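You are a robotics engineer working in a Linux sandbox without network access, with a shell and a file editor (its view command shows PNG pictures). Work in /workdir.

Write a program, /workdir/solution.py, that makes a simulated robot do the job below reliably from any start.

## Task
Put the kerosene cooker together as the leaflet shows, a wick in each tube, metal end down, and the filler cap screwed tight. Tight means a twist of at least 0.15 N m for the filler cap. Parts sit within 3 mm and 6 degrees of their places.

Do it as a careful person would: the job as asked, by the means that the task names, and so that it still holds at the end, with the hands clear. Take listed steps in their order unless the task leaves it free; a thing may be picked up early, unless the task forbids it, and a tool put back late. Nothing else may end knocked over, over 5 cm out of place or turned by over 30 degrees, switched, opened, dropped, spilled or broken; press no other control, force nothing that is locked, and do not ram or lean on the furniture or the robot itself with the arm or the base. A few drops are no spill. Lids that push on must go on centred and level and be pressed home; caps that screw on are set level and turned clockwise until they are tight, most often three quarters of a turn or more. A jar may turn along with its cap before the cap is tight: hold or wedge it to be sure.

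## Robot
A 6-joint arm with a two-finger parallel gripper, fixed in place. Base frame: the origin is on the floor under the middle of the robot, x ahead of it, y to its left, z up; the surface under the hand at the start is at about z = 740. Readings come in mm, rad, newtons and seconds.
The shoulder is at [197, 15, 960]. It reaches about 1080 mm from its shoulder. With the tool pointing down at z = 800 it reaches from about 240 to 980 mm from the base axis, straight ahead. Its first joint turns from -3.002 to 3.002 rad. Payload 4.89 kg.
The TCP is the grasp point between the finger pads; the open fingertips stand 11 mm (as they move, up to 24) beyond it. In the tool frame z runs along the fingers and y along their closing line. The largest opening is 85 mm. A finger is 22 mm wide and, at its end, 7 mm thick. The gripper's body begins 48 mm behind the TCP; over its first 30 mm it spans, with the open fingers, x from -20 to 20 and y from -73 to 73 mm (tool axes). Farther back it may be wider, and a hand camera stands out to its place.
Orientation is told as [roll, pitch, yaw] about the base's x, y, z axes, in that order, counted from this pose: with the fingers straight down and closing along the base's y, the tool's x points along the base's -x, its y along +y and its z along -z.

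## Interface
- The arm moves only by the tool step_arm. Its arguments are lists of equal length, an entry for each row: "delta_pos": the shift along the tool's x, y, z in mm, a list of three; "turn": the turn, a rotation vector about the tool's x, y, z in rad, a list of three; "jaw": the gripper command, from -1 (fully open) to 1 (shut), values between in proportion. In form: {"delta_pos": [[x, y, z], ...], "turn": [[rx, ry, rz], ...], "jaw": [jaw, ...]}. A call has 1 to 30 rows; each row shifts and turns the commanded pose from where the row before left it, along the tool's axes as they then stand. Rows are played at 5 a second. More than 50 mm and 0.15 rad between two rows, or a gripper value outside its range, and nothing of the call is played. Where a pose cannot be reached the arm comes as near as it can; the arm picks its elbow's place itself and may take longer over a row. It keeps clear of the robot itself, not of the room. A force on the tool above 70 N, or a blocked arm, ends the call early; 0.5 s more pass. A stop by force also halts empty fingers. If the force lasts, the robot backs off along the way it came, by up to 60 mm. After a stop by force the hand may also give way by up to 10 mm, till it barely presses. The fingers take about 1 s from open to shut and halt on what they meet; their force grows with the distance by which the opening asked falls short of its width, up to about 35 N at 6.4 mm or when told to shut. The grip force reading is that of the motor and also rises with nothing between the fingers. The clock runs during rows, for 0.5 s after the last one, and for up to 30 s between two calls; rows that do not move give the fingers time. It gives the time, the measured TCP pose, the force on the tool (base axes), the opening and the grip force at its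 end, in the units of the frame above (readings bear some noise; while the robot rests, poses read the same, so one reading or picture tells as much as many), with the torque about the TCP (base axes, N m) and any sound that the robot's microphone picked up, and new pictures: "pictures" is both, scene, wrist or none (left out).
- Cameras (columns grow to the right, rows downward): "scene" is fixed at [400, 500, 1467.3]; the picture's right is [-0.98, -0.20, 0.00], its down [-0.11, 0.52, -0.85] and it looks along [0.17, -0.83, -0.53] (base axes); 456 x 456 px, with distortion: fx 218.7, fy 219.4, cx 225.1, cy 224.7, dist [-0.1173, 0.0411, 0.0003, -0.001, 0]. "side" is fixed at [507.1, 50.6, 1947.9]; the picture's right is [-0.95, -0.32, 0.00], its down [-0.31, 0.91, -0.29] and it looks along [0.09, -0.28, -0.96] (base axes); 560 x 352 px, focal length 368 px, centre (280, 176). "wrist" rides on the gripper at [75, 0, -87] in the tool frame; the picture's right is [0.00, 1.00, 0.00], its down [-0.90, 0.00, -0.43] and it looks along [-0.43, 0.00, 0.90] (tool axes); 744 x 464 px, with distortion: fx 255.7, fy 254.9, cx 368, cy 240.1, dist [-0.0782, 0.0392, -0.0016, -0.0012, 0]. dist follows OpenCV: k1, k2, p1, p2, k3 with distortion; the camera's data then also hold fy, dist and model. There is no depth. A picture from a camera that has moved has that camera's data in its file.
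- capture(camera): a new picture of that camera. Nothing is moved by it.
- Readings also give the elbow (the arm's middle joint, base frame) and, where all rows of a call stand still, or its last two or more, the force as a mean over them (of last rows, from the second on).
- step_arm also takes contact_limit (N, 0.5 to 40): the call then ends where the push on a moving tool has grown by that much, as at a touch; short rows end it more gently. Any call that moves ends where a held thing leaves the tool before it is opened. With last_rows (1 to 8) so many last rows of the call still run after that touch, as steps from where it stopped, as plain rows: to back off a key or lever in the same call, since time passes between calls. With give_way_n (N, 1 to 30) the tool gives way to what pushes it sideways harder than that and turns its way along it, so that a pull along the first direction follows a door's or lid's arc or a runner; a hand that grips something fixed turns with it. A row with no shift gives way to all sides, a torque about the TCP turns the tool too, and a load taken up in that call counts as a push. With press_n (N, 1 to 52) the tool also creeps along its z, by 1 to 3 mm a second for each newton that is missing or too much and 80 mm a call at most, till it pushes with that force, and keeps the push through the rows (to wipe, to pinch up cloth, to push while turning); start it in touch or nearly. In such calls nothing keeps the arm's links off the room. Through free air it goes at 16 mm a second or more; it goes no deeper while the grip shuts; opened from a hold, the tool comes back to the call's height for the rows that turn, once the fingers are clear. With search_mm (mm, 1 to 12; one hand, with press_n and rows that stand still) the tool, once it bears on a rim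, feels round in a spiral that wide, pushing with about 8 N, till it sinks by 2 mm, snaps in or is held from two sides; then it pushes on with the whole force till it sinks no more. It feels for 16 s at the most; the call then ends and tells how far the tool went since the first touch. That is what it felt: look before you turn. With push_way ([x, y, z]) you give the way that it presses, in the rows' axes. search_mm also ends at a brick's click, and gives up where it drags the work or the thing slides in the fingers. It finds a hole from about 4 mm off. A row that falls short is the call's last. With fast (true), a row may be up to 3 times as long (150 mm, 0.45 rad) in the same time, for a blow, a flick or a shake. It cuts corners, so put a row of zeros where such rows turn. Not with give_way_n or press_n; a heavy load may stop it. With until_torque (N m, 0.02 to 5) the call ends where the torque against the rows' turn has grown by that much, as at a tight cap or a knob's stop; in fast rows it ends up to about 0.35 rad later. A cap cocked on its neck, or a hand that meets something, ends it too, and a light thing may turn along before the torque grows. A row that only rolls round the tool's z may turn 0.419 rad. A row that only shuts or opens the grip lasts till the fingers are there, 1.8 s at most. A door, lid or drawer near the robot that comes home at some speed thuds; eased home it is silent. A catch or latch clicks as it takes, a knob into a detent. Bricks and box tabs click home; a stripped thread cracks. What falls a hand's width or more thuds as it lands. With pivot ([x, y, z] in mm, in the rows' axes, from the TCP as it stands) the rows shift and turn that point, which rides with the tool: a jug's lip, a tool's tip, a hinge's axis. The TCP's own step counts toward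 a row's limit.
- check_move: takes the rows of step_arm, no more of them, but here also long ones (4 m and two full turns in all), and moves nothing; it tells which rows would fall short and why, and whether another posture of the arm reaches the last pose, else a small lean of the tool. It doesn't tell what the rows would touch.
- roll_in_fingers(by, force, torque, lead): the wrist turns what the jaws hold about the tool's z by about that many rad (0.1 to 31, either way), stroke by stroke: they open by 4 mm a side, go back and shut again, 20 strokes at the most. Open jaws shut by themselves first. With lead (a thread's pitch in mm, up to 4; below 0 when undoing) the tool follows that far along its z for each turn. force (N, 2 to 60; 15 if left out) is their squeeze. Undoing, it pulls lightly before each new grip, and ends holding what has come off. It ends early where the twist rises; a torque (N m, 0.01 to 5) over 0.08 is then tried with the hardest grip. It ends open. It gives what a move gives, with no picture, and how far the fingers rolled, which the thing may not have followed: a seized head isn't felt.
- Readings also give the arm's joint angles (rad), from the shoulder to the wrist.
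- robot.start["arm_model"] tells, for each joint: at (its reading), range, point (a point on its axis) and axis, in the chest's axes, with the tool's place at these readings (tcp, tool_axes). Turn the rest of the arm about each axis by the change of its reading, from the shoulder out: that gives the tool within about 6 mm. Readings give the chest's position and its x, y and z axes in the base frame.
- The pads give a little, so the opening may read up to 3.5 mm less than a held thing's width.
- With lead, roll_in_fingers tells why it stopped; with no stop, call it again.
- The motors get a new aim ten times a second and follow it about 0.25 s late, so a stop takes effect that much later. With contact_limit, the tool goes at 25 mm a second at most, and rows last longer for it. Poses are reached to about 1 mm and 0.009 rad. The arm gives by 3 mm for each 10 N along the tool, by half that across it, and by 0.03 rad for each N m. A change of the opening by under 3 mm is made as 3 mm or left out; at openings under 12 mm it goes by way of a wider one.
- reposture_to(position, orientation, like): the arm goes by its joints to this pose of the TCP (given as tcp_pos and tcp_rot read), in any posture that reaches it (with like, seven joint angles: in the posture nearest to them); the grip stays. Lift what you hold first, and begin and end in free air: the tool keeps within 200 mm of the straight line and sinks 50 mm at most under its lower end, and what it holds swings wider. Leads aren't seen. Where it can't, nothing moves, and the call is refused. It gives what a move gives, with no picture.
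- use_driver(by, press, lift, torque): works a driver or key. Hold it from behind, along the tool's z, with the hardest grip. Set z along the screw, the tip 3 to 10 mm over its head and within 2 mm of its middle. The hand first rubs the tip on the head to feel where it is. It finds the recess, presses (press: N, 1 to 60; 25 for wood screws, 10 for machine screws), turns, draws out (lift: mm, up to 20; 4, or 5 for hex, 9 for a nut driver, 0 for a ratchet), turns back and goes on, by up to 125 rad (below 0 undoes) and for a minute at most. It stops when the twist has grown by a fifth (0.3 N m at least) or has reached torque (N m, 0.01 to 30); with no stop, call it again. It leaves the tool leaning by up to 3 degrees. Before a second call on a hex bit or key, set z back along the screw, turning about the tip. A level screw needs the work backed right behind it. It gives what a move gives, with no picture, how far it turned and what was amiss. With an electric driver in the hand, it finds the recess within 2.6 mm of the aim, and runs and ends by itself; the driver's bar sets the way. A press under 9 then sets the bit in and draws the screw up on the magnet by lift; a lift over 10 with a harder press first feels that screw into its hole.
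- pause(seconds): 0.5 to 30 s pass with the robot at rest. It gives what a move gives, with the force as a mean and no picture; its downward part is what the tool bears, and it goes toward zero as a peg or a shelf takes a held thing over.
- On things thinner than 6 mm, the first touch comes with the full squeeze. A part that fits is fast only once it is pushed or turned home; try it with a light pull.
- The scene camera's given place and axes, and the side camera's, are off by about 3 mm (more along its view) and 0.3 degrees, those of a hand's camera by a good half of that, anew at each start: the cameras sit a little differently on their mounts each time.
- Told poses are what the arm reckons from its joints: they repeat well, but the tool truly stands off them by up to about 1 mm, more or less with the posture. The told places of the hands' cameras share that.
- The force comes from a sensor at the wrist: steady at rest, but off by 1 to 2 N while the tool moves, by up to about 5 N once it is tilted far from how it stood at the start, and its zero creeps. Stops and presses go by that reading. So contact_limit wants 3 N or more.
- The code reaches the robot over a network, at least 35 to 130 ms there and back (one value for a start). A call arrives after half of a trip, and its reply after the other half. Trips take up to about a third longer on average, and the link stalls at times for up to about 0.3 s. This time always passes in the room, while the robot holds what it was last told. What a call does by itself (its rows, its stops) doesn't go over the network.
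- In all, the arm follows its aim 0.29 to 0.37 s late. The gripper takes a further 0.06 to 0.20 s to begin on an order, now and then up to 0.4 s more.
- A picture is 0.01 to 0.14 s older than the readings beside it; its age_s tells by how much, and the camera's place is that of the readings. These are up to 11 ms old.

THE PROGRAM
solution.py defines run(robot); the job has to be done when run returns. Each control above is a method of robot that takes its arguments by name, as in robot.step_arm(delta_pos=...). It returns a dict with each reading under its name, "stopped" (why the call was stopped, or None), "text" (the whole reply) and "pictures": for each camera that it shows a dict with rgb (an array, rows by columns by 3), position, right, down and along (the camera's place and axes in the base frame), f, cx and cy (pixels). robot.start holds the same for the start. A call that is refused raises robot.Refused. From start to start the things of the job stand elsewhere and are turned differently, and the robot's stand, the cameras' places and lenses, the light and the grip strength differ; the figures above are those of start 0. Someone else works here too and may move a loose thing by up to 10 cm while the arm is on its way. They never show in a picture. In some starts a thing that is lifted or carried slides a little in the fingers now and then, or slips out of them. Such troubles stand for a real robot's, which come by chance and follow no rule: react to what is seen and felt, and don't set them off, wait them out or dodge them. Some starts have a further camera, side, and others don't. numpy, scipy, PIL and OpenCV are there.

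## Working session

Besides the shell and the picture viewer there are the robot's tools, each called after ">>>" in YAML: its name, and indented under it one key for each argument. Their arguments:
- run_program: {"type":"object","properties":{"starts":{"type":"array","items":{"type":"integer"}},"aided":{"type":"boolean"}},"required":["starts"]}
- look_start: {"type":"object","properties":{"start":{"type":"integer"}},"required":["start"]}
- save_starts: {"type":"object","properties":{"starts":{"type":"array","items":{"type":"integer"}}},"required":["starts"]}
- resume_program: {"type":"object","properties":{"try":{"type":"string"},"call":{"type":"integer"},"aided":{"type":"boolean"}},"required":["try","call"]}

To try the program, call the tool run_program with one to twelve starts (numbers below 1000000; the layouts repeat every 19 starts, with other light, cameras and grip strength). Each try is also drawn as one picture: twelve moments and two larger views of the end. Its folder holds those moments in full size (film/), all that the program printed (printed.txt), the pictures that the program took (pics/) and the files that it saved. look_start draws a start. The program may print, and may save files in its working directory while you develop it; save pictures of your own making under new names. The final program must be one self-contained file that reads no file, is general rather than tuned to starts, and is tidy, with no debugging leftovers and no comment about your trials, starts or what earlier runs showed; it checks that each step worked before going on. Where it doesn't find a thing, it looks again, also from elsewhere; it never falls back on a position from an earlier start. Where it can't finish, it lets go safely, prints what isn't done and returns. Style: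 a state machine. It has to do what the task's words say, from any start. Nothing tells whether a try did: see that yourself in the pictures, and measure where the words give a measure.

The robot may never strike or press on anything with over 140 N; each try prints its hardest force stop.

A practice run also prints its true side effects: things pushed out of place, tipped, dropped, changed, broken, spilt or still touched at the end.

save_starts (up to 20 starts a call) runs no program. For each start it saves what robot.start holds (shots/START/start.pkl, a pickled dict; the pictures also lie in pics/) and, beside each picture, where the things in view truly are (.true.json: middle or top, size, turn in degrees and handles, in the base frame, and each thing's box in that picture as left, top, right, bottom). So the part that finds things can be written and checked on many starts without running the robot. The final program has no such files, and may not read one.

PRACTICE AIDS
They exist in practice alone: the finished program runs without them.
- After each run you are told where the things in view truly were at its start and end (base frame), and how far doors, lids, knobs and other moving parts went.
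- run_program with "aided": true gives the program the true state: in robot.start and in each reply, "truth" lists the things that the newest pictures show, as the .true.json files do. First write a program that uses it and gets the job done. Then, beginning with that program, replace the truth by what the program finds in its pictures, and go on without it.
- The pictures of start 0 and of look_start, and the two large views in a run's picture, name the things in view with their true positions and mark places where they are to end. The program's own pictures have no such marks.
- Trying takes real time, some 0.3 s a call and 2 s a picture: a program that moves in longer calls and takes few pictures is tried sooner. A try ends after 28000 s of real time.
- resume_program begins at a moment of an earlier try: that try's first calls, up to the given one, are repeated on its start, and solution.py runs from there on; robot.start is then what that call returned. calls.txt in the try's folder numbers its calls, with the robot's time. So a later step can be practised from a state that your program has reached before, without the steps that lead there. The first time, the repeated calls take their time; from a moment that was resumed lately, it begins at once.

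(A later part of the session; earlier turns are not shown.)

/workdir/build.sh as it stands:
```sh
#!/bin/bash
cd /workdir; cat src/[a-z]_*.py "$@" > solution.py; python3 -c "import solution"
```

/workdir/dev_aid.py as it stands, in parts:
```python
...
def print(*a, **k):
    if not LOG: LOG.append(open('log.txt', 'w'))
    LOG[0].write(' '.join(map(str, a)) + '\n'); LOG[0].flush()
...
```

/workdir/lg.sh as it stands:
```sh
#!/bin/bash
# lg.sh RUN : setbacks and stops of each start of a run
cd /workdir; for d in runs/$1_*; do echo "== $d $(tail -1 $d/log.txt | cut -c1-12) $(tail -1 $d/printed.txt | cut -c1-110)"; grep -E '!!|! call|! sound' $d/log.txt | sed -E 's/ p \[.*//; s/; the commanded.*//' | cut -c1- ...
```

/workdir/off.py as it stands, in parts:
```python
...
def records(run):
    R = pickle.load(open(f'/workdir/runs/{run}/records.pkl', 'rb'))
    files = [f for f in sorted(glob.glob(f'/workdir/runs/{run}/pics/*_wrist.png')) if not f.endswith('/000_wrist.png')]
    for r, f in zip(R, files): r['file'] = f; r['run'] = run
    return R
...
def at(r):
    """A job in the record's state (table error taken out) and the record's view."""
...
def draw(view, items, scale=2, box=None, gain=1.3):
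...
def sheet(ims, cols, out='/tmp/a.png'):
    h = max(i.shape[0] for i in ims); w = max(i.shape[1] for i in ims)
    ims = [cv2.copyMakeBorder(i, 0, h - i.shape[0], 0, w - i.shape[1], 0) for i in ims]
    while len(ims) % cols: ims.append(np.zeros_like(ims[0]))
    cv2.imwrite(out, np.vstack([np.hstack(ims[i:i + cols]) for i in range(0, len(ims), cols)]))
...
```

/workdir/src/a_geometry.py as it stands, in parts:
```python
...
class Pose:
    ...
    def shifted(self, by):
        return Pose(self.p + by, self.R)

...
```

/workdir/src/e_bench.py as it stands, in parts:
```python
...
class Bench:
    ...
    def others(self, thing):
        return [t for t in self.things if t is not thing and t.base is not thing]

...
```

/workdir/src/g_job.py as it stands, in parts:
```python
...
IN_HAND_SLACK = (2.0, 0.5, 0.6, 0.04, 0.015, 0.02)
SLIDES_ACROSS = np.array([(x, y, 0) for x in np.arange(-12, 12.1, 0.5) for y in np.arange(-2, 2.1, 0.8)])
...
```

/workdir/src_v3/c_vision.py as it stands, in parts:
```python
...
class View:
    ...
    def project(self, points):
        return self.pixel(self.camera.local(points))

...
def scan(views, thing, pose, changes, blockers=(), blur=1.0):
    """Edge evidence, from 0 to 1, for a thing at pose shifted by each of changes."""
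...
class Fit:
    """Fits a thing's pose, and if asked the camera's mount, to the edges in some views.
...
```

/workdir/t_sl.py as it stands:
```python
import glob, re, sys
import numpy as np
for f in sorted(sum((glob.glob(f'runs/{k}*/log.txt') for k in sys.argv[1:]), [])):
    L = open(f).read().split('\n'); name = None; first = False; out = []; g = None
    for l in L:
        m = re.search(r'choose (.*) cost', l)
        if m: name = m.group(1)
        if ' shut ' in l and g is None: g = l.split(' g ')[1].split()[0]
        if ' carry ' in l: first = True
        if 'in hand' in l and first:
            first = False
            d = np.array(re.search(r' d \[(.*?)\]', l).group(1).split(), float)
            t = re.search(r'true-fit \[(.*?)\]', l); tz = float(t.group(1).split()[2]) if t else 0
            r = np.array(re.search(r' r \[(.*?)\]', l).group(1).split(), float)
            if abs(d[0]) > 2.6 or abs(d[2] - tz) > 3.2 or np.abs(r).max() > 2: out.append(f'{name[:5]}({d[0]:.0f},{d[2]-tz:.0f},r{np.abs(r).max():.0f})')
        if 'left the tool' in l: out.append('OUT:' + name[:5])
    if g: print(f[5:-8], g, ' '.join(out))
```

>>> run_program:
  starts: [42,46,51,54,44,47,52,53]
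  aided: true

```text
start 42: the program ran to its end; ended at 1001 s after 457 calls; force stops 0; side effects: none; picture: runs/015_start42/film.png
truly, at the start (base frame, mm): stove tank middle [782.0, -273.0, 791.0], turned -152.0 degrees; stove wick middle [865.0, 114.0, 777.0], turned -128.0 degrees; stove wick middle [844.0, 88.0, 777.0], turned -128.0 degrees; stove wick middle [823.0, 61.0, 777.0], turned -128.0 degrees; stove wick middle [802.0, 34.0, 777.0], turned -128.0 degrees; stove wick middle [781.0, 8.0, 777.0], turned -128.0 degrees; stove wick middle [759.0, -19.0, 777.0], turned -128.0 degrees; inner burner sleeve middle [553.0, -206.0, 782.0], turned -46.0 degrees; outer burner sleeve middle [485.0, -305.0, 780.0], turned -126.0 degrees; heat shield middle [425.0, -482.0, 785.0], turned 81.0 degrees; stove leg middle [1014.0, 178.0, 828.0], turned -150.0 degrees; stove leg middle [975.0, 156.0, 828.0], turned -150.0 degrees; stove leg middle [936.0, 133.0, 828.0], turned -150.0 degrees; top ring middle [1062.0, -37.0, 749.0], turned -129.0 degrees; pot grate middle [595.0, -622.0, 754.0], turned -152.0 degrees; fuel strainer middle [599.0, -137.0, 754.0], turned 26.0 degrees
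truly, at the end (base frame, mm): stove tank middle [782.0, -273.0, 791.0], turned -152.0 degrees; stove wick middle [751.0, -254.0, 826.0], turned 106.0 degrees; stove wick middle [750.0, -290.0, 826.0], turned 148.0 degrees; stove wick middle [784.0, -237.0, 826.0], turned 148.0 degrees; inner burner sleeve middle [782.0, -273.0, 877.0], turned -48.0 degrees; outer burner sleeve middle [782.0, -274.0, 875.0], turned -107.0 degrees; heat shield middle [782.0, -273.0, 880.0], turned 117.0 degrees; stove leg middle [682.0, -269.0, 875.0], turned -172.0 degrees; stove leg middle [835.0, -189.0, 875.0], turned 111.0 degrees; stove leg middle [828.0, -362.0, 875.0], turned -82.0 degrees; top ring middle [781.0, -273.0, 949.0], turned -153.0 degrees; pot grate middle [781.0, -274.0, 951.0], turned -108.0 degrees; fuel strainer middle [736.0, -186.0, 828.0], turned -15.0 degrees; filler cap middle [737.0, -187.0, 839.0], turned -97.0 degrees; leaflet middle [1155.0, -331.0, 873.0], turned -126.0 degrees
The cooker is put together and its filler cap is tight.

start 46: the program ran to its end; ended at 839 s after 385 calls; force stops 0; side effects: none; picture: runs/015_start46/film.png
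truly, at the start (base frame, mm): stove tank middle [839.0, -223.0, 791.0], turned 148.0 degrees; stove wick middle [783.0, 41.0, 777.0], turned -129.0 degrees; stove wick middle [740.0, -11.0, 777.0], turned -129.0 degrees; stove wick middle [718.0, -37.0, 777.0], turned -129.0 degrees; inner burner sleeve middle [614.0, -304.0, 782.0], turned -39.0 degrees; outer burner sleeve middle [514.0, -354.0, 780.0], turned -45.0 degrees; heat shield middle [411.0, -461.0, 785.0], turned -115.0 degrees; stove leg middle [950.0, 182.0, 828.0], turned -136.0 degrees; stove leg middle [918.0, 150.0, 828.0], turned -136.0 degrees; stove leg middle [886.0, 119.0, 828.0], turned -136.0 degrees; top ring middle [1077.0, 12.0, 749.0], turned 166.0 degrees; pot grate middle [612.0, -626.0, 754.0], turned -4.0 degrees; fuel strainer middle [661.0, -117.0, 754.0], turned -44.0 degrees; filler cap middle [625.0, -177.0, 748.0], turned -43.0 degrees
truly, at the end (base frame, mm): stove tank middle [839.0, -223.0, 791.0], turned 148.0 degrees; stove wick middle [809.0, -204.0, 826.0], turned -61.0 degrees; stove wick middle [807.0, -241.0, 826.0], turned 148.0 degrees; stove wick middle [838.0, -259.0, 826.0], turned -162.0 degrees; inner burner sleeve middle [839.0, -224.0, 877.0], turned -41.0 degrees; outer burner sleeve middle [839.0, -224.0, 875.0], turned -17.0 degrees; heat shield middle [839.0, -223.0, 880.0], turned -79.0 degrees; stove leg middle [792.0, -134.0, 875.0], turned 177.0 degrees; stove leg middle [786.0, -308.0, 875.0], turned -123.0 degrees; stove leg middle [939.0, -227.0, 875.0], turned -151.0 degrees; top ring middle [838.0, -223.0, 949.0], turned 148.0 degrees; pot grate middle [839.0, -223.0, 951.0], turned 103.0 degrees; fuel strainer middle [890.0, -140.0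, 828.0], turned -79.0 degrees; filler cap middle [891.0, -140.0, 839.0], turned -7.0 degrees; wick holder middle [751.0, 2.0, 753.0], turned -129.0 degrees; leaflet middle [1175.0, -324.0, 873.0], turned -143.0 degrees
The cooker is put together and its filler cap is tight.

start 51: the program ran to its end; ended at 879 s after 404 calls; force stops 0; side effects: none; picture: runs/015_start51/film.png
truly, at the start (base frame, mm): stove tank middle [804.0, -292.0, 791.0], turned -130.0 degrees; stove wick middle [857.0, 32.0, 777.0], turned -134.0 degrees; stove wick middle [833.0, 8.0, 777.0], turned -134.0 degrees; stove wick middle [809.0, -16.0, 777.0], turned -134.0 degrees; stove wick middle [785.0, -41.0, 777.0], turned -134.0 degrees; stove wick middle [762.0, -65.0, 777.0], turned -134.0 degrees; stove wick middle [738.0, -89.0, 777.0], turned -134.0 degrees; inner burner sleeve middle [834.0, -580.0, 782.0], turned 98.0 degrees; outer burner sleeve middle [543.0, -392.0, 780.0], turned -120.0 degrees; heat shield middle [412.0, -525.0, 785.0], turned -135.0 degrees; stove leg middle [1018.0, 127.0, 828.0], turned -137.0 degrees; stove leg middle [985.0, 97.0, 828.0], turned -137.0 degrees; stove leg middle [952.0, 67.0, 828.0], turned -137.0 degrees; top ring middle [1050.0, -112.0, 749.0], turned -54.0 degrees; pot grate middle [665.0, -687.0, 754.0], turned -102.0 degrees; fuel strainer middle [705.0, -136.0, 754.0], turned -119.0 degrees
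truly, at the end (base frame, mm): stove tank middle [803.0, -291.0, 791.0], turned -130.0 degrees; stove wick middle [791.0, -258.0, 826.0], turned 171.0 degrees; stove wick middle [816.0, -325.0, 826.0], turned -140.0 degrees; inner burner sleeve middle [804.0, -292.0, 877.0], turned 109.0 degrees; outer burner sleeve middle [803.0, -292.0, 875.0], turned -100.0 degrees; heat shield middle [804.0, -291.0, 880.0], turned -106.0 degrees; stove leg middle [710.0, -327.0, 875.0], turned -149.0 degrees; stove leg middle [820.0, -192.0, 875.0], turned 130.0 degrees; stove leg middle [880.0, -356.0, 875.0], turned 170.0 degrees; top ring middle [802.0, -292.0, 949.0], turned -10.0 degrees; pot grate middle [802.0, -291.0, 951.0], turned -84.0 degrees; fuel strainer middle [728.0, -229.0, 828.0], turned -52.0 degrees; filler cap middle [728.0, -229.0, 839.0], turned 14.0 degrees; wick holder middle [797.0, -29.0, 753.0], turned -134.0 degrees
The cooker is put together and its filler cap is tight.

start 54: the program ran to its end; ended at 910 s after 431 calls; force stops 0; side effects: none; picture: runs/015_start54/film.png
truly, at the start (base frame, mm): stove tank middle [836.0, -297.0, 791.0], turned 124.0 degrees; stove wick middle [824.0, -49.0, 777.0], turned -137.0 degrees; stove wick middle [749.0, -118.0, 777.0], turned -137.0 degrees; stove wick middle [724.0, -141.0, 777.0], turned -137.0 degrees; stove wick middle [699.0, -164.0, 777.0], turned -137.0 degrees; inner burner sleeve middle [681.0, -551.0, 782.0], turned 111.0 degrees; outer burner sleeve middle [509.0, -387.0, 780.0], turned 30.0 degrees; heat shield middle [407.0, -552.0, 785.0], turned -126.0 degrees; stove leg middle [959.0, 124.0, 828.0], turned -126.0 degrees; stove leg middle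 [933.0, 88.0, 828.0], turned -126.0 degrees; stove leg middle [907.0, 51.0, 828.0], turned -126.0 degrees; top ring middle [1076.0, -50.0, 749.0], turned -48.0 degrees; pot grate middle [613.0, -738.0, 754.0], turned 11.0 degrees; fuel strainer middle [640.0, -407.0, 754.0], turned 47.0 degrees; filler cap middle [572.0, -256.0, 748.0], turned -170.0 degrees; wick holder middle [762.0, -107.0, 753.0], turned -137.0 degrees
truly, at the end (base frame, mm): stove tank middle [836.0, -297.0, 791.0], turned 124.0 degrees; stove wick middle [800.0, -300.0, 826.0], turned 154.0 degrees; stove wick middle [856.0, -327.0, 826.0], turned 84.0 degrees; inner burner sleeve middle [836.0, -298.0, 877.0], turned 140.0 degrees; outer burner sleeve middle [836.0, -298.0, 875.0], turned 53.0 degrees; heat shield middle [836.0, -297.0, 880.0], turned -92.0 degrees; stove leg middle [753.0, -354.0, 875.0], turned -125.0 degrees; stove leg middle [829.0, -197.0, 875.0], turned 134.0 degrees; stove leg middle [927.0, -341.0, 875.0], turned -175.0 degrees; top ring middle [836.0, -298.0, 949.0], turned -116.0 degrees; pot grate middle [835.0, -297.0, 952.0], turned 79.0 degrees; fuel strainer middle [917.0, -242.0, 828.0], turned 72.0 degrees; filler cap middle [917.0, -242.0, 839.0], turned -158.0 degrees; wick holder middle [762.0, -107.0, 753.0], turned -137.0 degrees; leaflet middle [1178.0, -413.0, 873.0], turned -137.0 degrees
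The cooker is put together and its filler cap is tight.

start 44: the program ran to its end; ended at 807 s after 383 calls; force stops 0; side effects: none; picture: runs/015_start44/film.png
truly, at the start (base frame, mm): stove tank middle [780.0, -209.0, 791.0], turned 48.0 degrees; inner burner sleeve middle [672.0, -398.0, 782.0], turned -110.0 degrees; outer burner sleeve middle [513.0, -251.0, 780.0], turned -135.0 degrees; heat shield middle [370.0, -401.0, 785.0], turned -141.0 degrees; stove leg middle [962.0, 277.0, 828.0], turned -136.0 degrees; stove leg middle [930.0, 245.0, 828.0], turned -136.0 degrees; stove leg middle [897.0, 214.0, 828.0], turned -136.0 degrees; top ring middle [992.0, 7.0, 749.0], turned -114.0 degrees; pot grate middle [546.0, -551.0, 754.0], turned 178.0 degrees; fuel strainer middle [610.0, -109.0, 754.0], turned 13.0 degrees; filler cap middle [395.0, -266.0, 748.0], turned 81.0 degrees
truly, at the end (base frame, mm): stove tank middle [780.0, -209.0, 791.0], turned 48.0 degrees; stove wick middle [745.0, -202.0, 826.0], turned 128.0 degrees; stove wick middle [756.0, -236.0, 826.0], turned 168.0 degrees; stove wick middle [791.0, -243.0, 826.0], turned -142.0 degrees; inner burner sleeve middle [780.0, -210.0, 877.0], turned -92.0 degrees; outer burner sleeve middle [780.0, -210.0, 875.0], turned -119.0 degrees; heat shield middle [780.0, -208.0, 880.0], turned -101.0 degrees; stove leg middle [705.0, -142.0, 875.0], turned -163.0 degrees; stove leg middle [759.0, -308.0, 875.0], turned -102.0 degrees; stove leg middle [875.0, -178.0, 875.0], turned -172.0 degrees; top ring middle [780.0, -210.0, 949.0], turned 167.0 degrees; pot grate middle [779.0, -210.0, 952.0], turned -87.0 degrees; fuel strainer middle [852.0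, -275.0, 828.0], turned 10.0 degrees; filler cap middle [853.0, -275.0, 839.0], turned 166.0 degrees; wick holder middle [718.0, 48.0, 753.0], turned -132.0 degrees; leaflet middle [1137.0, -273.0, 873.0], turned -125.0 degrees
The cooker is put together and its filler cap is tight.

start 47: the program ran to its end; ended at 1020 s after 478 calls; force stops 0; side effects: none; picture: runs/015_start47/film.png
truly, at the start (base frame, mm): stove tank middle [669.0, -283.0, 791.0], turned -132.0 degrees; stove wick middle [688.0, 12.0, 777.0], turned -136.0 degrees; stove wick middle [664.0, -12.0, 777.0], turned -136.0 degrees; stove wick middle [640.0, -35.0, 777.0], turned -136.0 degrees; stove wick middle [616.0, -59.0, 777.0], turned -136.0 degrees; stove wick middle [591.0, -83.0, 777.0], turned -136.0 degrees; stove wick middle [567.0, -107.0, 777.0], turned -136.0 degrees; inner burner sleeve middle [521.0, -489.0, 782.0], turned -51.0 degrees; outer burner sleeve middle [378.0, -383.0, 780.0], turned -163.0 degrees; heat shield middle [246.0, -523.0, 785.0], turned -18.0 degrees; stove leg middle [822.0, 148.0, 828.0], turned -130.0 degrees; stove leg middle [793.0, 114.0, 828.0], turned -130.0 degrees; stove leg middle [764.0, 79.0, 828.0], turned -130.0 degrees; top ring middle [912.0, -103.0, 749.0], turned -36.0 degrees; pot grate middle [605.0, -662.0, 754.0], turned 38.0 degrees; fuel strainer middle [482.0, -348.0, 754.0], turned -145.0 degrees
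truly, at the end (base frame, mm): stove tank middle [669.0, -283.0, 791.0], turned -132.0 degrees; stove wick middle [634.0, -275.0, 826.0], turned 168.0 degrees; stove wick middle [659.0, -249.0, 826.0], turned 158.0 degrees; stove wick middle [645.0, -310.0, 826.0], turned 158.0 degrees; stove wick middle [693.0, -256.0, 826.0], turned 118.0 degrees; stove wick middle [680.0, -317.0, 826.0], turned 69.0 degrees; stove wick middle [704.0, -290.0, 826.0], turned 158.0 degrees; inner burner sleeve middle [669.0, -283.0, 877.0], turned -22.0 degrees; outer burner sleeve middle [670.0, -282.0, 875.0], turned -136.0 degrees; heat shield middle [669.0, -283.0, 880.0], turned 30.0 degrees; stove leg middle [574.0, -313.0, 875.0], turned -132.0 degrees; stove leg middle [690.0, -185.0, 875.0], turned 118.0 degrees; stove leg middle [743.0, -350.0, 875.0], turned 128.0 degrees; top ring middle [669.0, -284.0, 949.0], turned -12.0 degrees; pot grate middle [669.0, -283.0, 952.0], turned 93.0 degrees; fuel strainer middle [596.0, -217.0, 828.0], turned -168.0 degrees
Stopped: the grate could not be found. Not put in: grate.

start 52: the program ran to its end; ended at 860 s after 402 calls; force stops 0; side effects: none; picture: runs/015_start52/film.png
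truly, at the start (base frame, mm): stove tank middle [694.0, -201.0, 791.0], turned -133.0 degrees; stove wick middle [699.0, 79.0, 777.0], turned -138.0 degrees; stove wick middle [673.0, 56.0, 777.0], turned -138.0 degrees; stove wick middle [648.0, 33.0, 777.0], turned -138.0 degrees; inner burner sleeve middle [554.0, -389.0, 782.0], turned 44.0 degrees; outer burner sleeve middle [454.0, -341.0, 780.0], turned -141.0 degrees; heat shield middle [354.0, -464.0, 785.0], turned -146.0 degrees; stove leg middle [881.0, 251.0, 828.0], turned -139.0 degrees; stove leg middle [847.0, 222.0, 828.0], turned -139.0 degrees; stove leg middle [812.0, 192.0, 828.0], turned -139.0 degrees; top ring middle [946.0, 26.0, 749.0], turned -118.0 degrees; pot grate middle [672.0, -571.0, 754.0], turned -1.0 degrees; fuel strainer middle [577.0, -74.0, 754.0], turned 125.0 degrees; filler cap middle [458.0, -187.0, 748.0], turned -131.0 degrees
truly, at the end (base frame, mm): stove tank middle [694.0, -201.0, 791.0], turned -133.0 degrees; stove wick middle [658.0, -193.0, 826.0], turned 66.0 degrees; stove wick middle [684.0, -166.0, 826.0], turned 157.0 degrees; stove wick middle [669.0, -228.0, 826.0], turned 167.0 degrees; inner burner sleeve middle [694.0, -202.0, 877.0], turned 61.0 degrees; outer burner sleeve middle [694.0, -201.0, 875.0], turned -113.0 degrees; heat shield middle [693.0, -201.0, 880.0], turned -100.0 degrees; stove leg middle [598.0, -230.0, 875.0], turned -153.0 degrees; stove leg middle [716.0, -103.0, 875.0], turned 117.0 degrees; stove leg middle [767.0, -269.0, 875.0], turned -173.0 degrees; top ring middle [693.0, -200.0, 949.0], turned -133.0 degrees; pot grate middle [693.0, -200.0, 952.0], turned 92.0 degrees; fuel strainer middle [622.0, -134.0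, 828.0], turned 134.0 degrees; filler cap middle [622.0, -134.0, 839.0], turned -129.0 degrees; wick holder middle [711.0, 90.0, 753.0], turned -138.0 degrees
The cooker is put together and its filler cap is tight.

start 53: the program ran to its end; ended at 542 s after 273 calls; force stops 0; side effects: none; picture: runs/015_start53/film.png
truly, at the start (base frame, mm): stove tank middle [728.0, -234.0, 791.0], turned -135.0 degrees; stove wick middle [784.0, 99.0, 777.0], turned -140.0 degrees; stove wick middle [758.0, 77.0, 777.0], turned -140.0 degrees; stove wick middle [732.0, 55.0, 777.0], turned -140.0 degrees; stove wick middle [707.0, 33.0, 777.0], turned -140.0 degrees; stove wick middle [681.0, 11.0, 777.0], turned -140.0 degrees; stove wick middle [655.0, -11.0, 777.0], turned -140.0 degrees; inner burner sleeve middle [528.0, -326.0, 782.0], turned 130.0 degrees; outer burner sleeve middle [402.0, -280.0, 780.0], turned -106.0 degrees; heat shield middle [449.0, -530.0, 785.0], turned -106.0 degrees; stove leg middle [890.0, 220.0, 828.0], turned -136.0 degrees; stove leg middle [858.0, 189.0, 828.0], turned -136.0 degrees; stove leg middle [826.0, 157.0, 828.0], turned -136.0 degrees; top ring middle [940.0, -21.0, 749.0], turned -115.0 degrees; pot grate middle [693.0, -606.0, 754.0], turned -85.0 degrees; fuel strainer middle [526.0, -143.0, 754.0], turned -37.0 degrees
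truly, at the end (base frame, mm): stove tank middle [728.0, -233.0, 791.0], turned -135.0 degrees; stove wick middle [784.0, 99.0, 777.0], turned -140.0 degrees; stove wick middle [758.0, 77.0, 777.0], turned -140.0 degrees; stove wick middle [732.0, 55.0, 777.0], turned -140.0 degrees; stove wick middle [707.0, 33.0, 777.0], turned -140.0 degrees; stove wick middle [681.0, 11.0, 777.0], turned -140.0 degrees; stove wick middle [655.0, -11.0, 777.0], turned -140.0 degrees; inner burner sleeve middle [528.0, -326.0, 782.0], turned 130.0 degrees; outer burner sleeve middle [402.0, -280.0, 780.0], turned -106.0 degrees; heat shield middle [449.0, -530.0, 785.0], turned -106.0 degrees; stove leg middle [890.0, 220.0, 828.0], turned -136.0 degrees; stove leg middle [858.0, 189.0, 828.0], turned -136.0 degrees; stove leg middle [826.0, 157.0, 828.0], turned -136.0 degrees; top ring middle [940.0, -21.0, 749.0], turned -115.0 degrees; pot grate middle [693.0, -606.0, 754.0], turned -85.0 degrees; fuel strainer middle [659.0, -163.0, 828.0], turned -35.0 degrees
Stopped: the filler cap did not go in. Not put in: filler cap, wick, wick, wick, wick, wick, wick, inner sleeve, outer sleeve, heat shield, leg, leg, leg, top ring, grate.
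```

```bash
cd /workdir; ./lg.sh 015 8 | cut -c1-130; python3 t_sl.py 015; awk '($1>=44 && $1<=135)' runs/015_start53/log.txt | grep -v " tank q" | cut -c1-190 | head -60
```

```text
== runs/015_start42  456  999.3  The cooker is put together and its filler cap is tight.
 271  602.9 !! the heat shield did not go in
 280  620.1 !! the heat shield did not go in
 289  637.4 !! the heat shield did not go in
 299  671.9 !! the heat shield did not go in
 314  712.4 !! the heat shield did not go in
 325  732.4 !! the top ring is out of reach
== runs/015_start44  382  805.2  The cooker is put together and its filler cap is tight.
 248  549.3 !! the heat shield did not go in
   ! call 257 step_arm stopped in row 3: it sank and bears again, or is held from two sides
== runs/015_start46  384  836.7  The cooker is put together and its filler cap is tight.
 256  581.4 !! the top ring is out of reach
== runs/015_start47  433  936.1  Stopped: the grate could not be found. Not put in: grate.
 205  491.2 !! the wick did not go in
 213  516.3 !! the wick did not go in
 293  664.3 !! the heat shield did not go in
 427  925.6 !! the grate is not in its place
== runs/015_start51  403  876.8  The cooker is put together and its filler cap is tight.
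 260  581.6 !! the heat shield did not go in
 271  601.1 !! the heat shield did not go in
 281  619.0 !! the top ring is out of reach
== runs/015_start52  401  858.0  The cooker is put together and its filler cap is tight.
  91  241.6 !! the wick did not go in
 100  267.4 !! the wick did not go in
 111  279.6 !! the wick did not go in
   ! call 121 step_arm stopped in row 3: it sank and bears again, or is held from two sides
 121  295.4 !! the wick did not go in
 287  629.9 !! the heat shield did not go in
   ! call 296 step_arm stopped in row 3: it sank and bears again, or is held from two sides
== runs/015_start53  267  522.8  Stopped: the filler cap did not go in. Not put in: filler cap, wick, wick, wick, wick, wick, wick
   ! call 57 step_arm stopped in row 10: the held thing left the tool
   ! sound 57 thud
  57  129.2 !! the filler cap slipped out
  85  180.5 !! the filler cap did not go in
  94  205.1 !! the filler cap did not go in
 105  215.7 !! the filler cap did not go in
 114  240.5 !! the filler cap did not go in
 127  269.5 !! the filler cap did not go in
== runs/015_start54  430  908.2  The cooker is put together and its filler cap is tight.
   ! call 212 step_arm stopped in row 4: the held thing left the tool
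 212  477.4 !! the inner sleeve slipped out
   ! call 250 step_arm stopped in row 6: the held thing left the tool
   ! sound 250 thud
 250  550.2 !! the outer sleeve slipped out
 293  640.3 !! the top ring is out of reach
 305  679.2 !! the top ring is out of reach
 369  801.5 !! the leg did not go in
015_start42 23.1 
015_start44 27.8 
015_start46 26.7 wick(3,0,r1) wick(-11,-1,r1)
015_start47 21.8 wick(6,-0,r0)
015_start51 42.0 wick(3,-0,r1) wick(3,-0,r0)
015_start52 43.9 
015_start53 29.1 OUT:fille
015_start54 33.6 OUT:inner OUT:outer heat (0,8,r1)
  46  106.2 lowered p [ 657.7 -163.8  863.2] F [ 0.4 -0.7  0.8] w 25.6 g 29.7 off [-0.2 -0.1  3.3]
  46  106.2 confirm p [ 657.7 -163.8  863.2] F [ 0.4 -0.7  0.8] w 25.6 g 29.7 off [-0.2 -0.1  3.3] tilt 0.21
  49  109.2 check q 0.56 n 51 sx 0.5 d [0.3 0.3 0.1] r [-0.1 -0.   0. ] | true-fit [-0.3 -2.  -0.6] tilt 0 (0.1) z [814.0, 843.0]
  49  109.2 choose filler cap cost 251.21 lean 0.0 roll 0.48
  52  119.8 locate q 0.71 n 66 sx 0.2 d [-0.5  0.3  0. ] r [0. 0. 0.]
  54  123.3 down p [632.1 -90.1 769. ] F [ 0.2 -0.2  0.6] w 52.4 g 0.0 err [0.2 0.2 1. ]
  55  125.0 shut p [632.1 -90.1 769.1] F [ 0.3 -0.3  0.5] w 34.8 g 29.6
  56  126.5 carry cost 244.53 roll -0.05
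  57  129.2 !! the filler cap slipped out p [ 654.5 -151.5  960.4] F [0.2 0.1 0. ] w 0.0 g 18.1
  64  142.2 found filler cap at [ 641.5 -120.8  740. ] by [  9.6 -30.5  -0. ]
  64  142.2 choose filler cap cost 374.2 lean 0.3 roll 0.49
  67  155.1 locate q 0.62 n 68 sx 0.2 d [-0.6 -0.9  0. ] r [ 0.  0. -0.] | true-fit [ 0.  -0.4 -0.3] tilt 180 (0.0) z [740.0, 757.0]
  72  161.9 down p [ 637.  -116.1  767. ] F [ 0.4 -0.5 -0.1] w 52.0 g 0.1 err [ 0.4  0.3 -0. ]
  73  163.7 shut p [ 637. -116.  767.] F [ 0.4 -0.5  0.1] w 34.0 g 29.0
  74  165.2 carry cost 250.02 roll -0.04
  77  172.6 in hand q 0.75 n 51 sx 0.4 d [-0.3  1.  -0.5] r [ 0.2 -0.8 -0. ]
  80  175.3 in hand q 0.64 n 54 sx 0.4 d [-0.3  0.3 -0.2] r [-0.1 -0.4  0. ]
  83  179.2 lowered p [ 652.7 -161.6  870. ] F [ 1.  -0.4  0. ] w 33.2 g 27.4 off [ 0.5 -0.2  8.7]
  84  180.5 lowered p [ 652.6 -161.6  869.8] F [ 1.  -0.6 -0.1] w 33.2 g 27.6 off [ 0.4 -0.3  8.5]
  85  180.5 in hand q 0.61 n 54 sx 0.4 d [-0.2  0.1 -0. ] r [0.1 0.2 0. ]
  85  180.5 confirm p [ 652.6 -161.6  869.8] F [ 1.  -0.6 -0.1] w 33.2 g 27.6 off [0.9 0.1 8.6] tilt 0.54
  85  180.5 !! the filler cap did not go in p [ 652.6 -161.6  869.8] F [ 1.  -0.6 -0.1] w 33.2 g 27.6
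  87  182.1 in hand q 0.76 n 50 sx 0.4 d [ 0.9 -0.3 -0.2] r [-0.2  0.2  0. ]
  89  183.8 in hand q 0.67 n 54 sx 0.4 d [ 0.   0.2 -0. ] r [-0.   0.2  0. ]
  91  186.5 lowered p [ 652.3 -160.7  869.9] F [ 0.9 -0.9  0. ] w 33.2 g 27.6 off [-0.1 -0.   8.7]
  92  187.7 lowered p [ 652.3 -160.7  869.8] F [ 1.2 -0.9 -0.1] w 33.2 g 27.3 off [-0.1 -0.   8.6]
  93  205.1 searched p [ 650.3 -155.5  869.8] F [-2.1 -2.4  6.5] w 33.2 g 27.5 off [-4.   3.8  8.6] text None
  94  205.1 in hand q 0.55 n 52 sx 0.4 d [-0.4 -0.2 -0. ] r [-0.2  0.2 -0. ]
  94  205.1 confirm p [ 650.3 -155.5  869.8] F [-2.1 -2.4  6.5] w 33.2 g 27.5 off [-3.6  4.2  8.8] tilt 0.14
  94  205.1 !! the filler cap did not go in p [ 650.3 -155.5  869.8] F [-2.1 -2.4  6.5] w 33.2 g 27.5
  96  206.7 in hand q 0.63 n 52 sx 0.4 d [ 0.6  0.1 -0. ] r [-0.3  0.2 -0. ]
  99  209.5 in hand q 0.59 n 51 sx 0.4 d [-0.5 -0.1 -0. ] r [ 0.1 -0.1 -0.1]
 103  214.4 lowered p [ 651.5 -160.8  870. ] F [ 1.  -0.4 -0.3] w 33.2 g 27.3 off [-0.6 -0.4  9.1]
 104  215.7 lowered p [ 651.4 -160.8  869.9] F [ 0.8 -0.3 -0.4] w 33.2 g 27.7 off [-0.7 -0.5  9. ]
 105  215.7 in hand q 0.56 n 54 sx 0.4 d [0.  0.2 0. ] r [ 0.6  0.4 -0. ]
 105  215.7 confirm p [ 651.4 -160.8  869.9] F [ 0.8 -0.3 -0.4] w 33.2 g 27.7 off [-0.3 -0.2  8.9] tilt 0.59
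 105  215.7 !! the filler cap did not go in p [ 651.4 -160.8  869.9] F [ 0.8 -0.3 -0.4] w 33.2 g 27.7
 107  217.5 in hand q 0.71 n 54 sx 0.4 d [ 0.2  0.  -0.3] r [ 0.5  0.  -0. ]
 109  219.2 in hand q 0.66 n 53 sx 0.4 d [ 0.5 -0.1 -0. ] r [-0.4  0.1  0. ]
 111  221.9 lowered p [ 650.5 -159.5  869.8] F [ 0.5 -0.6 -0.3] w 33.2 g 27.6 off [-2.5  0.6  9. ]
 112  223.2 lowered p [ 650.4 -159.5  869.8] F [ 0.7 -0.4  0.2] w 33.2 g 28.0 off [-2.6  0.5  9. ]
 113  240.5 searched p [ 656.1 -157.4  869.7] F [-1.9  2.9  7.7] w 33.2 g 27.2 off [1.7 4.9 8.9] text None
 114  240.5 in hand q 0.61 n 52 sx 0.4 d [-0.1 -0.3 -0.1] r [-0.4  0.1  0. ]
 114  240.5 confirm p [ 656.1 -157.4  869.7] F [-1.9  2.9  7.7] w 33.2 g 27.2 off [1.9 4.7 9. ] tilt 0.51
 114  240.5 !! the filler cap did not go in p [ 656.1 -157.4  869.7] F [-1.9  2.9  7.7] w 33.2 g 27.2
 116  242.2 in hand q 0.67 n 51 sx 0.4 d [ 0.1  0.1 -0.2] r [ 0.  0. -0.]
 121  247.1 in hand q 0.68 n 54 sx 0.3 d [-0.3  0.4 -0.1] r [-0.3  0.2  0. ]
 124  250.9 lowered p [ 655.5 -161.6  869.9] F [ 0.4  0.1 -0.4] w 33.2 g 27.7 off [2.9 0.7 9.5]
 125  252.1 lowered p [ 655.4 -161.6  869.8] F [ 0.4 -0.1 -0.8] w 33.2 g 28.0 off [2.8 0.7 9.4]
 126  269.5 searched p [ 653.6 -156.1  869.5] F [-1.1 -2.7  5.3] w 33.2 g 27.6 off [-1.   4.8  9.2] text None
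 127  269.5 in hand q 0.60 n 54 sx 0.4 d [ 0.4 -0.2 -0.1] r [0.3 0.6 0. ]
 127  269.5 confirm p [ 653.6 -156.1  869.5] F [-1.1 -2.7  5.3] w 33.2 g 27.6 off [-1.1  4.7  9.1] tilt 0.53
 127  269.5 !! the filler cap did not go in p [ 653.6 -156.1  869.5] F [-1.1 -2.7  5.3] w 33.2 g 27.6
 129  271.1 in hand q 0.70 n 54 sx 0.4 d [ 0.1  0.2 -0.2] r [-0.1  0.1  0. ]
 134  276.1 in hand q 0.66 n 54 sx 0.4 d [0.2 0.1 0.1] r [-0.2  0.3  0. ]
```

```bash
cd /workdir && for s in 42 44 47 51 52 46 54; do echo "== $s"; awk '/choose heat/{p=1} /choose leg|top ring is out/{p=0} p' runs/015_start$s/log.txt | grep "lowered\|searched\|confirm" | sed 's/ p \[[^]]*\]//' | cut -c1-110 | head -9; done
```

```text
== 42
 269  601.4 lowered F [ 1.  -0.9  1.4] w 3.6 g 20.5 off [ 0.3 -0.8  5.8]
 270  602.9 lowered F [ 0.8 -0.6  1.6] w 3.6 g 19.8 off [ 0.3 -0.8  5.7]
 271  602.9 confirm F [ 0.8 -0.6  1.6] w 3.6 g 19.8 off [-0.  -0.3  5.8] tilt 0.41
 278  618.7 lowered F [-0.5 -1.7  0.9] w 3.6 g 19.4 off [-0.4 -0.9  6.3]
 279  620.1 lowered F [ 0.5 -1.7  1.5] w 3.6 g 19.7 off [-0.2 -0.9  6.3]
 280  620.1 confirm F [ 0.5 -1.7  1.5] w 3.6 g 19.7 off [-0.1 -0.9  6.3] tilt 0.13
 287  636.0 lowered F [ 0.1 -1.1  0.5] w 3.6 g 19.6 off [-0.6 -0.7  6.2]
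 288  637.4 lowered F [ 0.4 -1.6  0.7] w 3.6 g 18.9 off [-0.6 -0.7  6.2]
 289  637.4 confirm F [ 0.4 -1.6  0.7] w 3.6 g 18.9 off [-0.7 -0.7  6.2] tilt 0.14
== 44
 246  548.0 lowered F [ 0.   0.5 -0.5] w 3.6 g 24.0 off [ 0.9 -0.8  6.8]
 247  549.3 lowered F [0.6 0.3 0. ] w 3.6 g 24.8 off [ 0.9 -0.8  6.8]
 248  549.3 confirm F [0.6 0.3 0. ] w 3.6 g 24.8 off [ 1.  -0.9  6.8] tilt 0.25
 255  564.3 lowered F [0.1 0.3 0. ] w 3.6 g 23.9 off [ 0.1 -1.2  7.4]
 256  565.6 lowered F [ 0.1 -0.2  0.2] w 3.6 g 24.9 off [ 0.1 -1.1  7.4]
 257  577.1 searched F [0.4 0.3 0.1] w 3.6 g 25.0 off [-1.2  0.5  1. ] text stopped in row 3: it sank and bear
 258  577.1 confirm F [0.4 0.3 0.1] w 3.6 g 25.0 off [-1.2  0.8  1.7] tilt 1.24
== 47
 291  662.9 lowered F [ 0.5 -0.1  0.7] w 3.7 g 18.4 off [0.2 0.4 6.8]
 292  664.3 lowered F [ 0.7 -0.1  1.6] w 3.7 g 18.1 off [0.2 0.4 6.8]
 293  664.3 confirm F [ 0.7 -0.1  1.6] w 3.7 g 18.1 off [-0.5 -0.4  6.5] tilt 0.1
 301  681.7 lowered F [-0.5  0.  -1.1] w 3.7 g 18.4 off [-0.5 -0.5  3.4]
 302  681.7 confirm F [-0.5  0.  -1.1] w 3.7 g 18.4 off [-0.3 -0.1  3.8] tilt 0.23
== 51
 258  580.2 lowered F [0.3 0.5 1.5] w 3.7 g 38.2 off [ 0.2 -1.4  6.8]
 259  581.6 lowered F [0.6 0.5 1.8] w 3.7 g 38.1 off [ 0.1 -1.3  6.8]
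 260  581.6 confirm F [0.6 0.5 1.8] w 3.7 g 38.1 off [ 0.3 -0.5  6.5] tilt 0.07
 269  599.7 lowered F [0.  0.5 0.8] w 3.7 g 38.7 off [-1.2 -0.2  6.3]
 270  601.1 lowered F [0.4 0.2 1.4] w 3.7 g 39.0 off [-1.2 -0.2  6.3]
 271  601.1 confirm F [0.4 0.2 1.4] w 3.7 g 39.0 off [-1.2  0.1  6.3] tilt 0.18
 277  615.7 lowered F [-0.1  1.  -0.9] w 3.7 g 38.5 off [ 0.3 -0.   3. ]
 278  615.7 confirm F [-0.1  1.  -0.9] w 3.7 g 38.5 off [0.6 0.4 3.1] tilt 0.4
== 52
 285  628.5 lowered F [-0.2  0.3 -0.6] w 3.6 g 39.6 off [0.2 1.  6.3]
 286  629.9 lowered F [-0.2  0.4 -0.1] w 3.6 g 40.7 off [0.2 1.  6.3]
 287  629.9 confirm F [-0.2  0.4 -0.1] w 3.6 g 40.7 off [0.6 0.4 6.1] tilt 0.05
 294  645.3 lowered F [-0.5 -0.3 -0.4] w 3.6 g 40.0 off [0.6 0.6 6.7]
 295  646.7 lowered F [-0.5 -0.3 -0.2] w 3.6 g 40.0 off [0.4 0.5 6.7]
 296  651.3 searched F [-0.7  0.  -0.2] w 3.6 g 40.5 off [ 0.4 -0.4  1.1] text stopped in row 3: it sank and b
 297  651.3 confirm F [-0.7  0.  -0.2] w 3.6 g 40.5 off [-0.3 -0.4  1.2] tilt 0.32
== 46
 252  577.5 lowered F [ 1.7  2.6 -0.3] w 3.5 g 23.2 off [-0.4 -0.   1. ]
 253  577.5 confirm F [ 1.7  2.6 -0.3] w 3.5 g 23.2 off [-0.6 -0.6  1.1] tilt 0.32
== 54
 289  637.2 lowered F [-0.3  0.3  0.3] w 3.5 g 30.5 off [-0.2 -0.2  0.4]
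 290  637.2 confirm F [-0.3  0.3  0.3] w 3.5 g 30.5 off [-2.7  1.8  0.3] tilt 1.4
```

```bash
cd /workdir && awk '($1>=412)' runs/015_start47/log.txt | cut -c1-180; echo; awk '($1>=83 && $1<=122)' runs/015_start52/log.txt | sed 's/ p \[[^]]*\]//' | cut -c1-170 | head -32;  awk '($1>=292 && $1<=320)' runs/015_start54/log.txt | cut -c1-150
```

```text
 416  906.1 in hand q 0.40 n 269 sx 0.1 d [-0.1 -0.1 -0.1] r [-0.1 -0.   0.1] | true-fit [-1.1  0.1 -0.1] tilt 0 (0.2) z [948.0, 977.0]
 416  906.1 tank q 0.35 n 671 sx 0.1 d [ 0.4  0.2 -0. ] r [-0.  -0.   0.1] | true-fit [-0.6 -0.2 -0.5] tilt 0 (0.0) z [740.0, 843.0]
 417  908.5 lowered p [ 704.5 -281.2  970.8] F [-0.1  0.7 -2.4] w 8.1 g 21.9 off [-0.1  0.1  0.3]
 418  908.5 in hand q 0.29 n 269 sx 0.1 d [ 0.3 -0.1  0.1] r [0.1 0.  0.1] | true-fit [-0.3 -0.2  0.7] tilt 0 (0.2) z [937.0, 966.0]
 418  908.5 tank q 0.30 n 579 sx 0.1 d [ 0.2 -0.  -0. ] r [-0.  -0.  -0.1] | true-fit [-0.8 -0.2 -0.5] tilt 0 (0.0) z [740.0, 843.0]
 418  908.5 confirm p [ 704.5 -281.2  970.8] F [-0.1  0.7 -2.4] w 8.1 g 21.9 off [-0.3  0.1  0.3] tilt 0.26
 421  912.1 tank q 0.27 n 1007 sx 0.1 d [-0.7 -0.   0. ] r [-0.  -0.   0.2] | true-fit [-0.1 -0.2 -0.5] tilt 0 (0.0) z [740.0, 843.0]
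 421  912.1 check q 0.21 n 330 sx 0.2 d [-0.4  0.1  0.2] r [ 0.2 -0.3  0. ] | true-fit [ 0.3 -0.2  0.8] tilt 0 (0.4) z [937.0, 966.0]
 427  925.6 tank q 0.36 n 968 sx 0.1 d [ 0.  -0.4 -0. ] r [-0.   0.  -0.1] | true-fit [-0.1  0.2 -0.5] tilt 0 (0.0) z [740.0, 843.0]
 427  925.6 check q 0.22 n 795 sx 0.1 d [0.1 0.4 0.3] r [-0.3  0.3  0.1] | true-fit [-0.3 -0.3  0.7] tilt 0 (0.4) z [937.0, 966.0]
 427  925.6 !! the grate is not in its place p [ 669.  -282.8 1024.6] F [0.4 0.3 0.5] w 19.6 g 0.2
 433  936.1 retake q 0.12 n 887 sx 0.1 d [ 5.2  6.2 -0.1] r [-0.7  0.7 -0.3] | true-fit [-5.5 -6.2  1.1] tilt 0 (1.0) z [937.0, 966.0]

  86  235.9 in hand q 0.33 n 27 sx 0.6 d [-7.7  0.1  0. ] r [-0.5  0.2 -0. ] | true-fit [-8.   2.4 -0.6] tilt 1 (0.5) z [840.0, 902.0]
  86  235.9 tank q 0.86 n 485 sx 0.1 d [-0.1 -0.   0. ] r [0. 0. 0.] | true-fit [ 0.1  1.  -0.5] tilt 0 (0.0) z [740.0, 843.0]
  88  237.6 in hand q 0.26 n 28 sx 0.6 d [ 0.1  0.4 -0. ] r [-0.1  0.2  0.1] | true-fit [-8.5  2.6 -0.7] tilt 1 (0.1) z [840.0, 902.0]
  88  237.6 tank q 0.86 n 489 sx 0.1 d [ 0.2  0.1 -0. ] r [0. 0. 0.] | true-fit [-1.   0.9 -0.5] tilt 0 (0.0) z [740.0, 843.0]
  90  240.3 lowered F [0.2 0.  0. ] w 9.9 g 44.2 off [ 0.8  0.4 42. ]
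  91  241.6 lowered F [0.5 0.  0.3] w 9.9 g 43.4 off [ 0.8  0.5 42.1]
  91  241.6 confirm F [0.5 0.  0.3] w 9.9 g 43.4 off [ 0.8  0.5 42.1] tilt 0.36
  91  241.6 !! the wick did not go in F [0.5 0.  0.3] w 9.9 g 43.4
  93  243.2 in hand q 0.35 n 26 sx 0.7 d [0.4 0.  0. ] r [0.3 0.1 0. ] | true-fit [-8.3  2.5  0.3] tilt 1 (0.3) z [850.0, 912.0]
  93  243.2 tank q 0.88 n 498 sx 0.1 d [-0.3  0.   0. ] r [ 0.  0. -0.] | true-fit [-0.7  0.8 -0.5] tilt 0 (0.0) z [740.0, 843.0]
  96  246.0 in hand q 0.31 n 27 sx 0.6 d [-0.   0.1 -0. ] r [-0.4  0.2 -0.1] | true-fit [-8.2  2.5 -0.5] tilt 1 (0.6) z [841.0, 903.0]
  96  246.0 tank q 0.83 n 490 sx 0.1 d [ 0.2 -0.2 -0. ] r [-0.  0.  0.] | true-fit [-0.9  1.  -0.5] tilt 0 (0.0) z [740.0, 843.0]
  98  248.7 lowered F [-0.1  0.   0.1] w 9.9 g 43.8 off [ 0.1  0.5 42.3]
  99  250.1 lowered F [-0.2  0.1  0.2] w 9.9 g 43.8 off [ 0.3  0.5 42.3]
 100  267.4 searched F [-2.5  1.7  8.2] w 9.7 g 44.0 off [ 4.6  4.6 40.9] text None
 100  267.4 confirm F [-2.5  1.7  8.2] w 9.7 g 44.0 off [ 4.6  4.6 40.9] tilt 0.36
 100  267.4 !! the wick did not go in F [-2.5  1.7  8.2] w 9.7 g 44.0
 102  269.0 in hand q 0.43 n 28 sx 0.6 d [-1.7  0.5 -0.1] r [-1.3  0.1 -0.3] | true-fit [-10.3   2.7   0.8] tilt 0 (1.6) z [847.0, 909.0]
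 102  269.0 tank q 0.87 n 494 sx 0.1 d [ 0.2  0.1 -0. ] r [0. 0. 0.] | true-fit [-0.1  0.9 -0.5] tilt 0 (0.0) z [740.0, 843.0]
 106  273.1 in hand q 0.52 n 32 sx 0.6 d [ 0.7  0.  -0.1] r [-0.1  0.  -0.3] | true-fit [-9.3  2.8  0.7] tilt 2 (0.1) z [842.0, 904.0]
 106  273.1 tank q 0.86 n 488 sx 0.1 d [-0.1  0.1  0. ] r [0. 0. 0.] | true-fit [-1.   0.8 -0.5] tilt 0 (0.0) z [740.0, 843.0]
 110  278.1 lowered F [ 2.1 -0.6 -0.3] w 9.7 g 44.1 off [-0.1 -0.1 44.9]
 111  279.6 lowered F [ 1.9  0.3 -1.3] w 9.7 g 44.1 off [ 1.  -0.  42.3]
 111  279.6 confirm F [ 1.9  0.3 -1.3] w 9.7 g 44.1 off [ 1.  -0.  42.3] tilt 0.41
 111  279.6 !! the wick did not go in F [ 1.9  0.3 -1.3] w 9.7 g 44.1
 113  281.1 in hand q 0.53 n 34 sx 0.6 d [-0.6 -0.1 -0.1] r [-0.  -0.  -0.3] | true-fit [-10.4   2.6   0.6] tilt 2 (0.2) z [851.0, 913.0]
 113  281.1 tank q 0.88 n 501 sx 0.1 d [ 0.2  0.  -0. ] r [ 0.  0. -0.] | true-fit [-1.2  0.8 -0.5] tilt 0 (0.0) z [740.0, 843.0]
 117  285.1 in hand q 0.46 n 37 sx 0.9 d [ 1.3 -0.1 -0. ] r [-0.   0.1 -0.2] | true-fit [-8.5  3.1  0.6] tilt 2 (0.2) z [843.0, 905.0]
 117  285.1 tank q 0.86 n 487 sx 0.1 d [-0.3 -0.3  0. ] r [-0.  0.  0.] | true-fit [-0.9  1.1 -0.5] tilt 0 (0.0) z [740.0, 843.0]
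 119  287.8 lowered F [ 0.2 -0.8  0.2] w 9.7 g 43.5 off [-2.9  0.4 47.5]
 120  289.1 lowered F [ 0.7 -0.6  0. ] w 9.7 g 43.4 off [-3.1  0.3 47.5]
 121  295.4 searched F [ 0.1 -0.5  0.7] w 9.7 g 43.7 off [ 2.4  0.5 41.5] text stopped in row 3: it sank and bears again, or is held from two sides; the commanded pose is
 293  640.3 tank q 0.58 n 723 sx 0.1 d [-0.1  0.3  0. ] r [0. 0. 0.] | true-fit [ 0.6  0.8 -0.5] tilt 0 (0.0) z [740.0, 843.0]
 293  640.3 check q 0.72 n 168 sx 0.3 d [-1.4  1.9  0.7] r [0.8 0.9 0. ] | true-fit [ 1.3 -0.5 -0.7] tilt 0 (1.2) z [835.0, 925.0]
 293  640.3 !! the top ring is out of reach p [ 863.  -240.6  975.8] F [-0.1  0.4 -0.5] w 10.1 g 0.0
 296  661.2 drawn in p [882.3 -99.5 760.8] F [ 0.6 -0.2  0.2] w 85.0 g 0.1 pull [-43.6 -11.2   0. ]
 305  679.2 found top ring at [1032.9  -62.7  740. ] by [-0.  -1.2 -0. ]
 305  679.2 !! the top ring is out of reach p [ 909.7  -54.  1038.4] F [-0.6 -0.3 -0.5] w 85.0 g 0.0
 305  679.2 choose leg cost 128.69 lean 0.25 roll -0.55
 308  688.0 locate q 0.77 n 133 sx 0.5 d [-0.4  0.3 -0. ] r [0.1 0.3 0. ] | true-fit [ 0.9 -0.   0. ] tilt 0 (0.3) z [750.0, 906.0]
 310  693.3 down p [900.4  48.4 879.8] F [ 0.6 -0.9  0.4] w 29.6 g 0.1 err [-0.4 -0.1 -1.7]
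 311  694.8 shut p [900.4  48.4 879.7] F [ 0.5 -0.8  0.3] w 14.0 g 33.7
 312  696.3 carry cost 108.54 roll -0.07
 315  704.0 in hand q 0.69 n 77 sx 1.0 d [ 0.1 -1.2 -0. ] r [-0.1 -0.   0.1] | true-fit [ 1.1  0.5 -0.2] tilt 0 (0.2) z [899.0, 1055.0]
 315  704.0 tank q 0.68 n 403 sx 0.1 d [ 0.4 -0.2 -0. ] r [ 0.  -0.   0.4] | true-fit [ 0.2  1.  -0.5] tilt 0 (0.0) z [740.0, 843.0]
 320  711.9 in hand q 0.66 n 38 sx 1.5 d [ 0.4  0.2 -0. ] r [ 0.2  0.1 -0. ] | true-fit [ 1.5 -0.2 -0.2] tilt 0 (0.0) z [820.0, 976.0]
 320  711.9 tank q 0.53 n 242 sx 0.1 d [0.3 0.1 0. ] r [ 0.  0. -0.] | true-fit [-0.1  0.9 -0.5] tilt 0 (0.0) z [740.0, 843.0]
```

```bash
cd /workdir && cat > t_v.py <<'E'
from off import *
R = records('015_start52'); r = [r for r in R if r['n'] == 86][0]
j, v = at(r); c = v.project(j.part.pose.at(30 * Z)); others = j.bench.others(j.part)
box = (c[0] - 55, c[1] - 60, c[0] + 55, c[1] + 60)
a = draw(v, [], 4, box); b = draw(v, [(j.part, j.part.pose, others)], 4, box)
p0 = j.part.pose
ev = scan([v], j.part, p0, SLIDES_ACROSS @ j.arm.pose.R.T, others).reshape(-1, 6).max(1); print(np.round(ev[::2], 2).tolist())
for x in (0, -7.7):
    f = Fit([v], j.part, p0.shifted(j.arm.pose.R[:, 0] * x), IN_HAND_SLACK, others, (3, 2, 1.5), j.arm.pose * Pose(18 * Z)); print(x, f.quality, f.count, (f.pose.p - p0.p) @ j.arm.pose.R)
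d = draw(v, [(j.part, f.pose, others)], 4, box)
R = records('015_start47'); r = [r for r in R if r['n'] == 421][0]
j, v = at(r); c = v.project(j.part.pose.p); box = (c[0] - 160, c[1] - 120, c[0] + 160, c[1] + 120)
sheet([a, b, d], 3); cv2.imwrite('/tmp/b.png', np.hstack([draw(v, [], 2, box, 1.0), draw(v, [(j.part, j.part.pose, j.bench.others(j.part))], 2, box, 1.8)]))
E
python3 t_v.py
```

```text
[0.43, 0.46, 0.49, 0.51, 0.54, 0.51, 0.48, 0.47, 0.47, 0.48, 0.5, 0.46, 0.47, 0.5, 0.49, 0.47, 0.51, 0.51, 0.39, 0.23, 0.25, 0.41, 0.36, 0.26, 0.21]
0 0.7542525708675385 30 [ 0.6 -0.4 -0.1]
-7.7 0.3824533996758638 27 [-8.1  0.2 -0.1]
```

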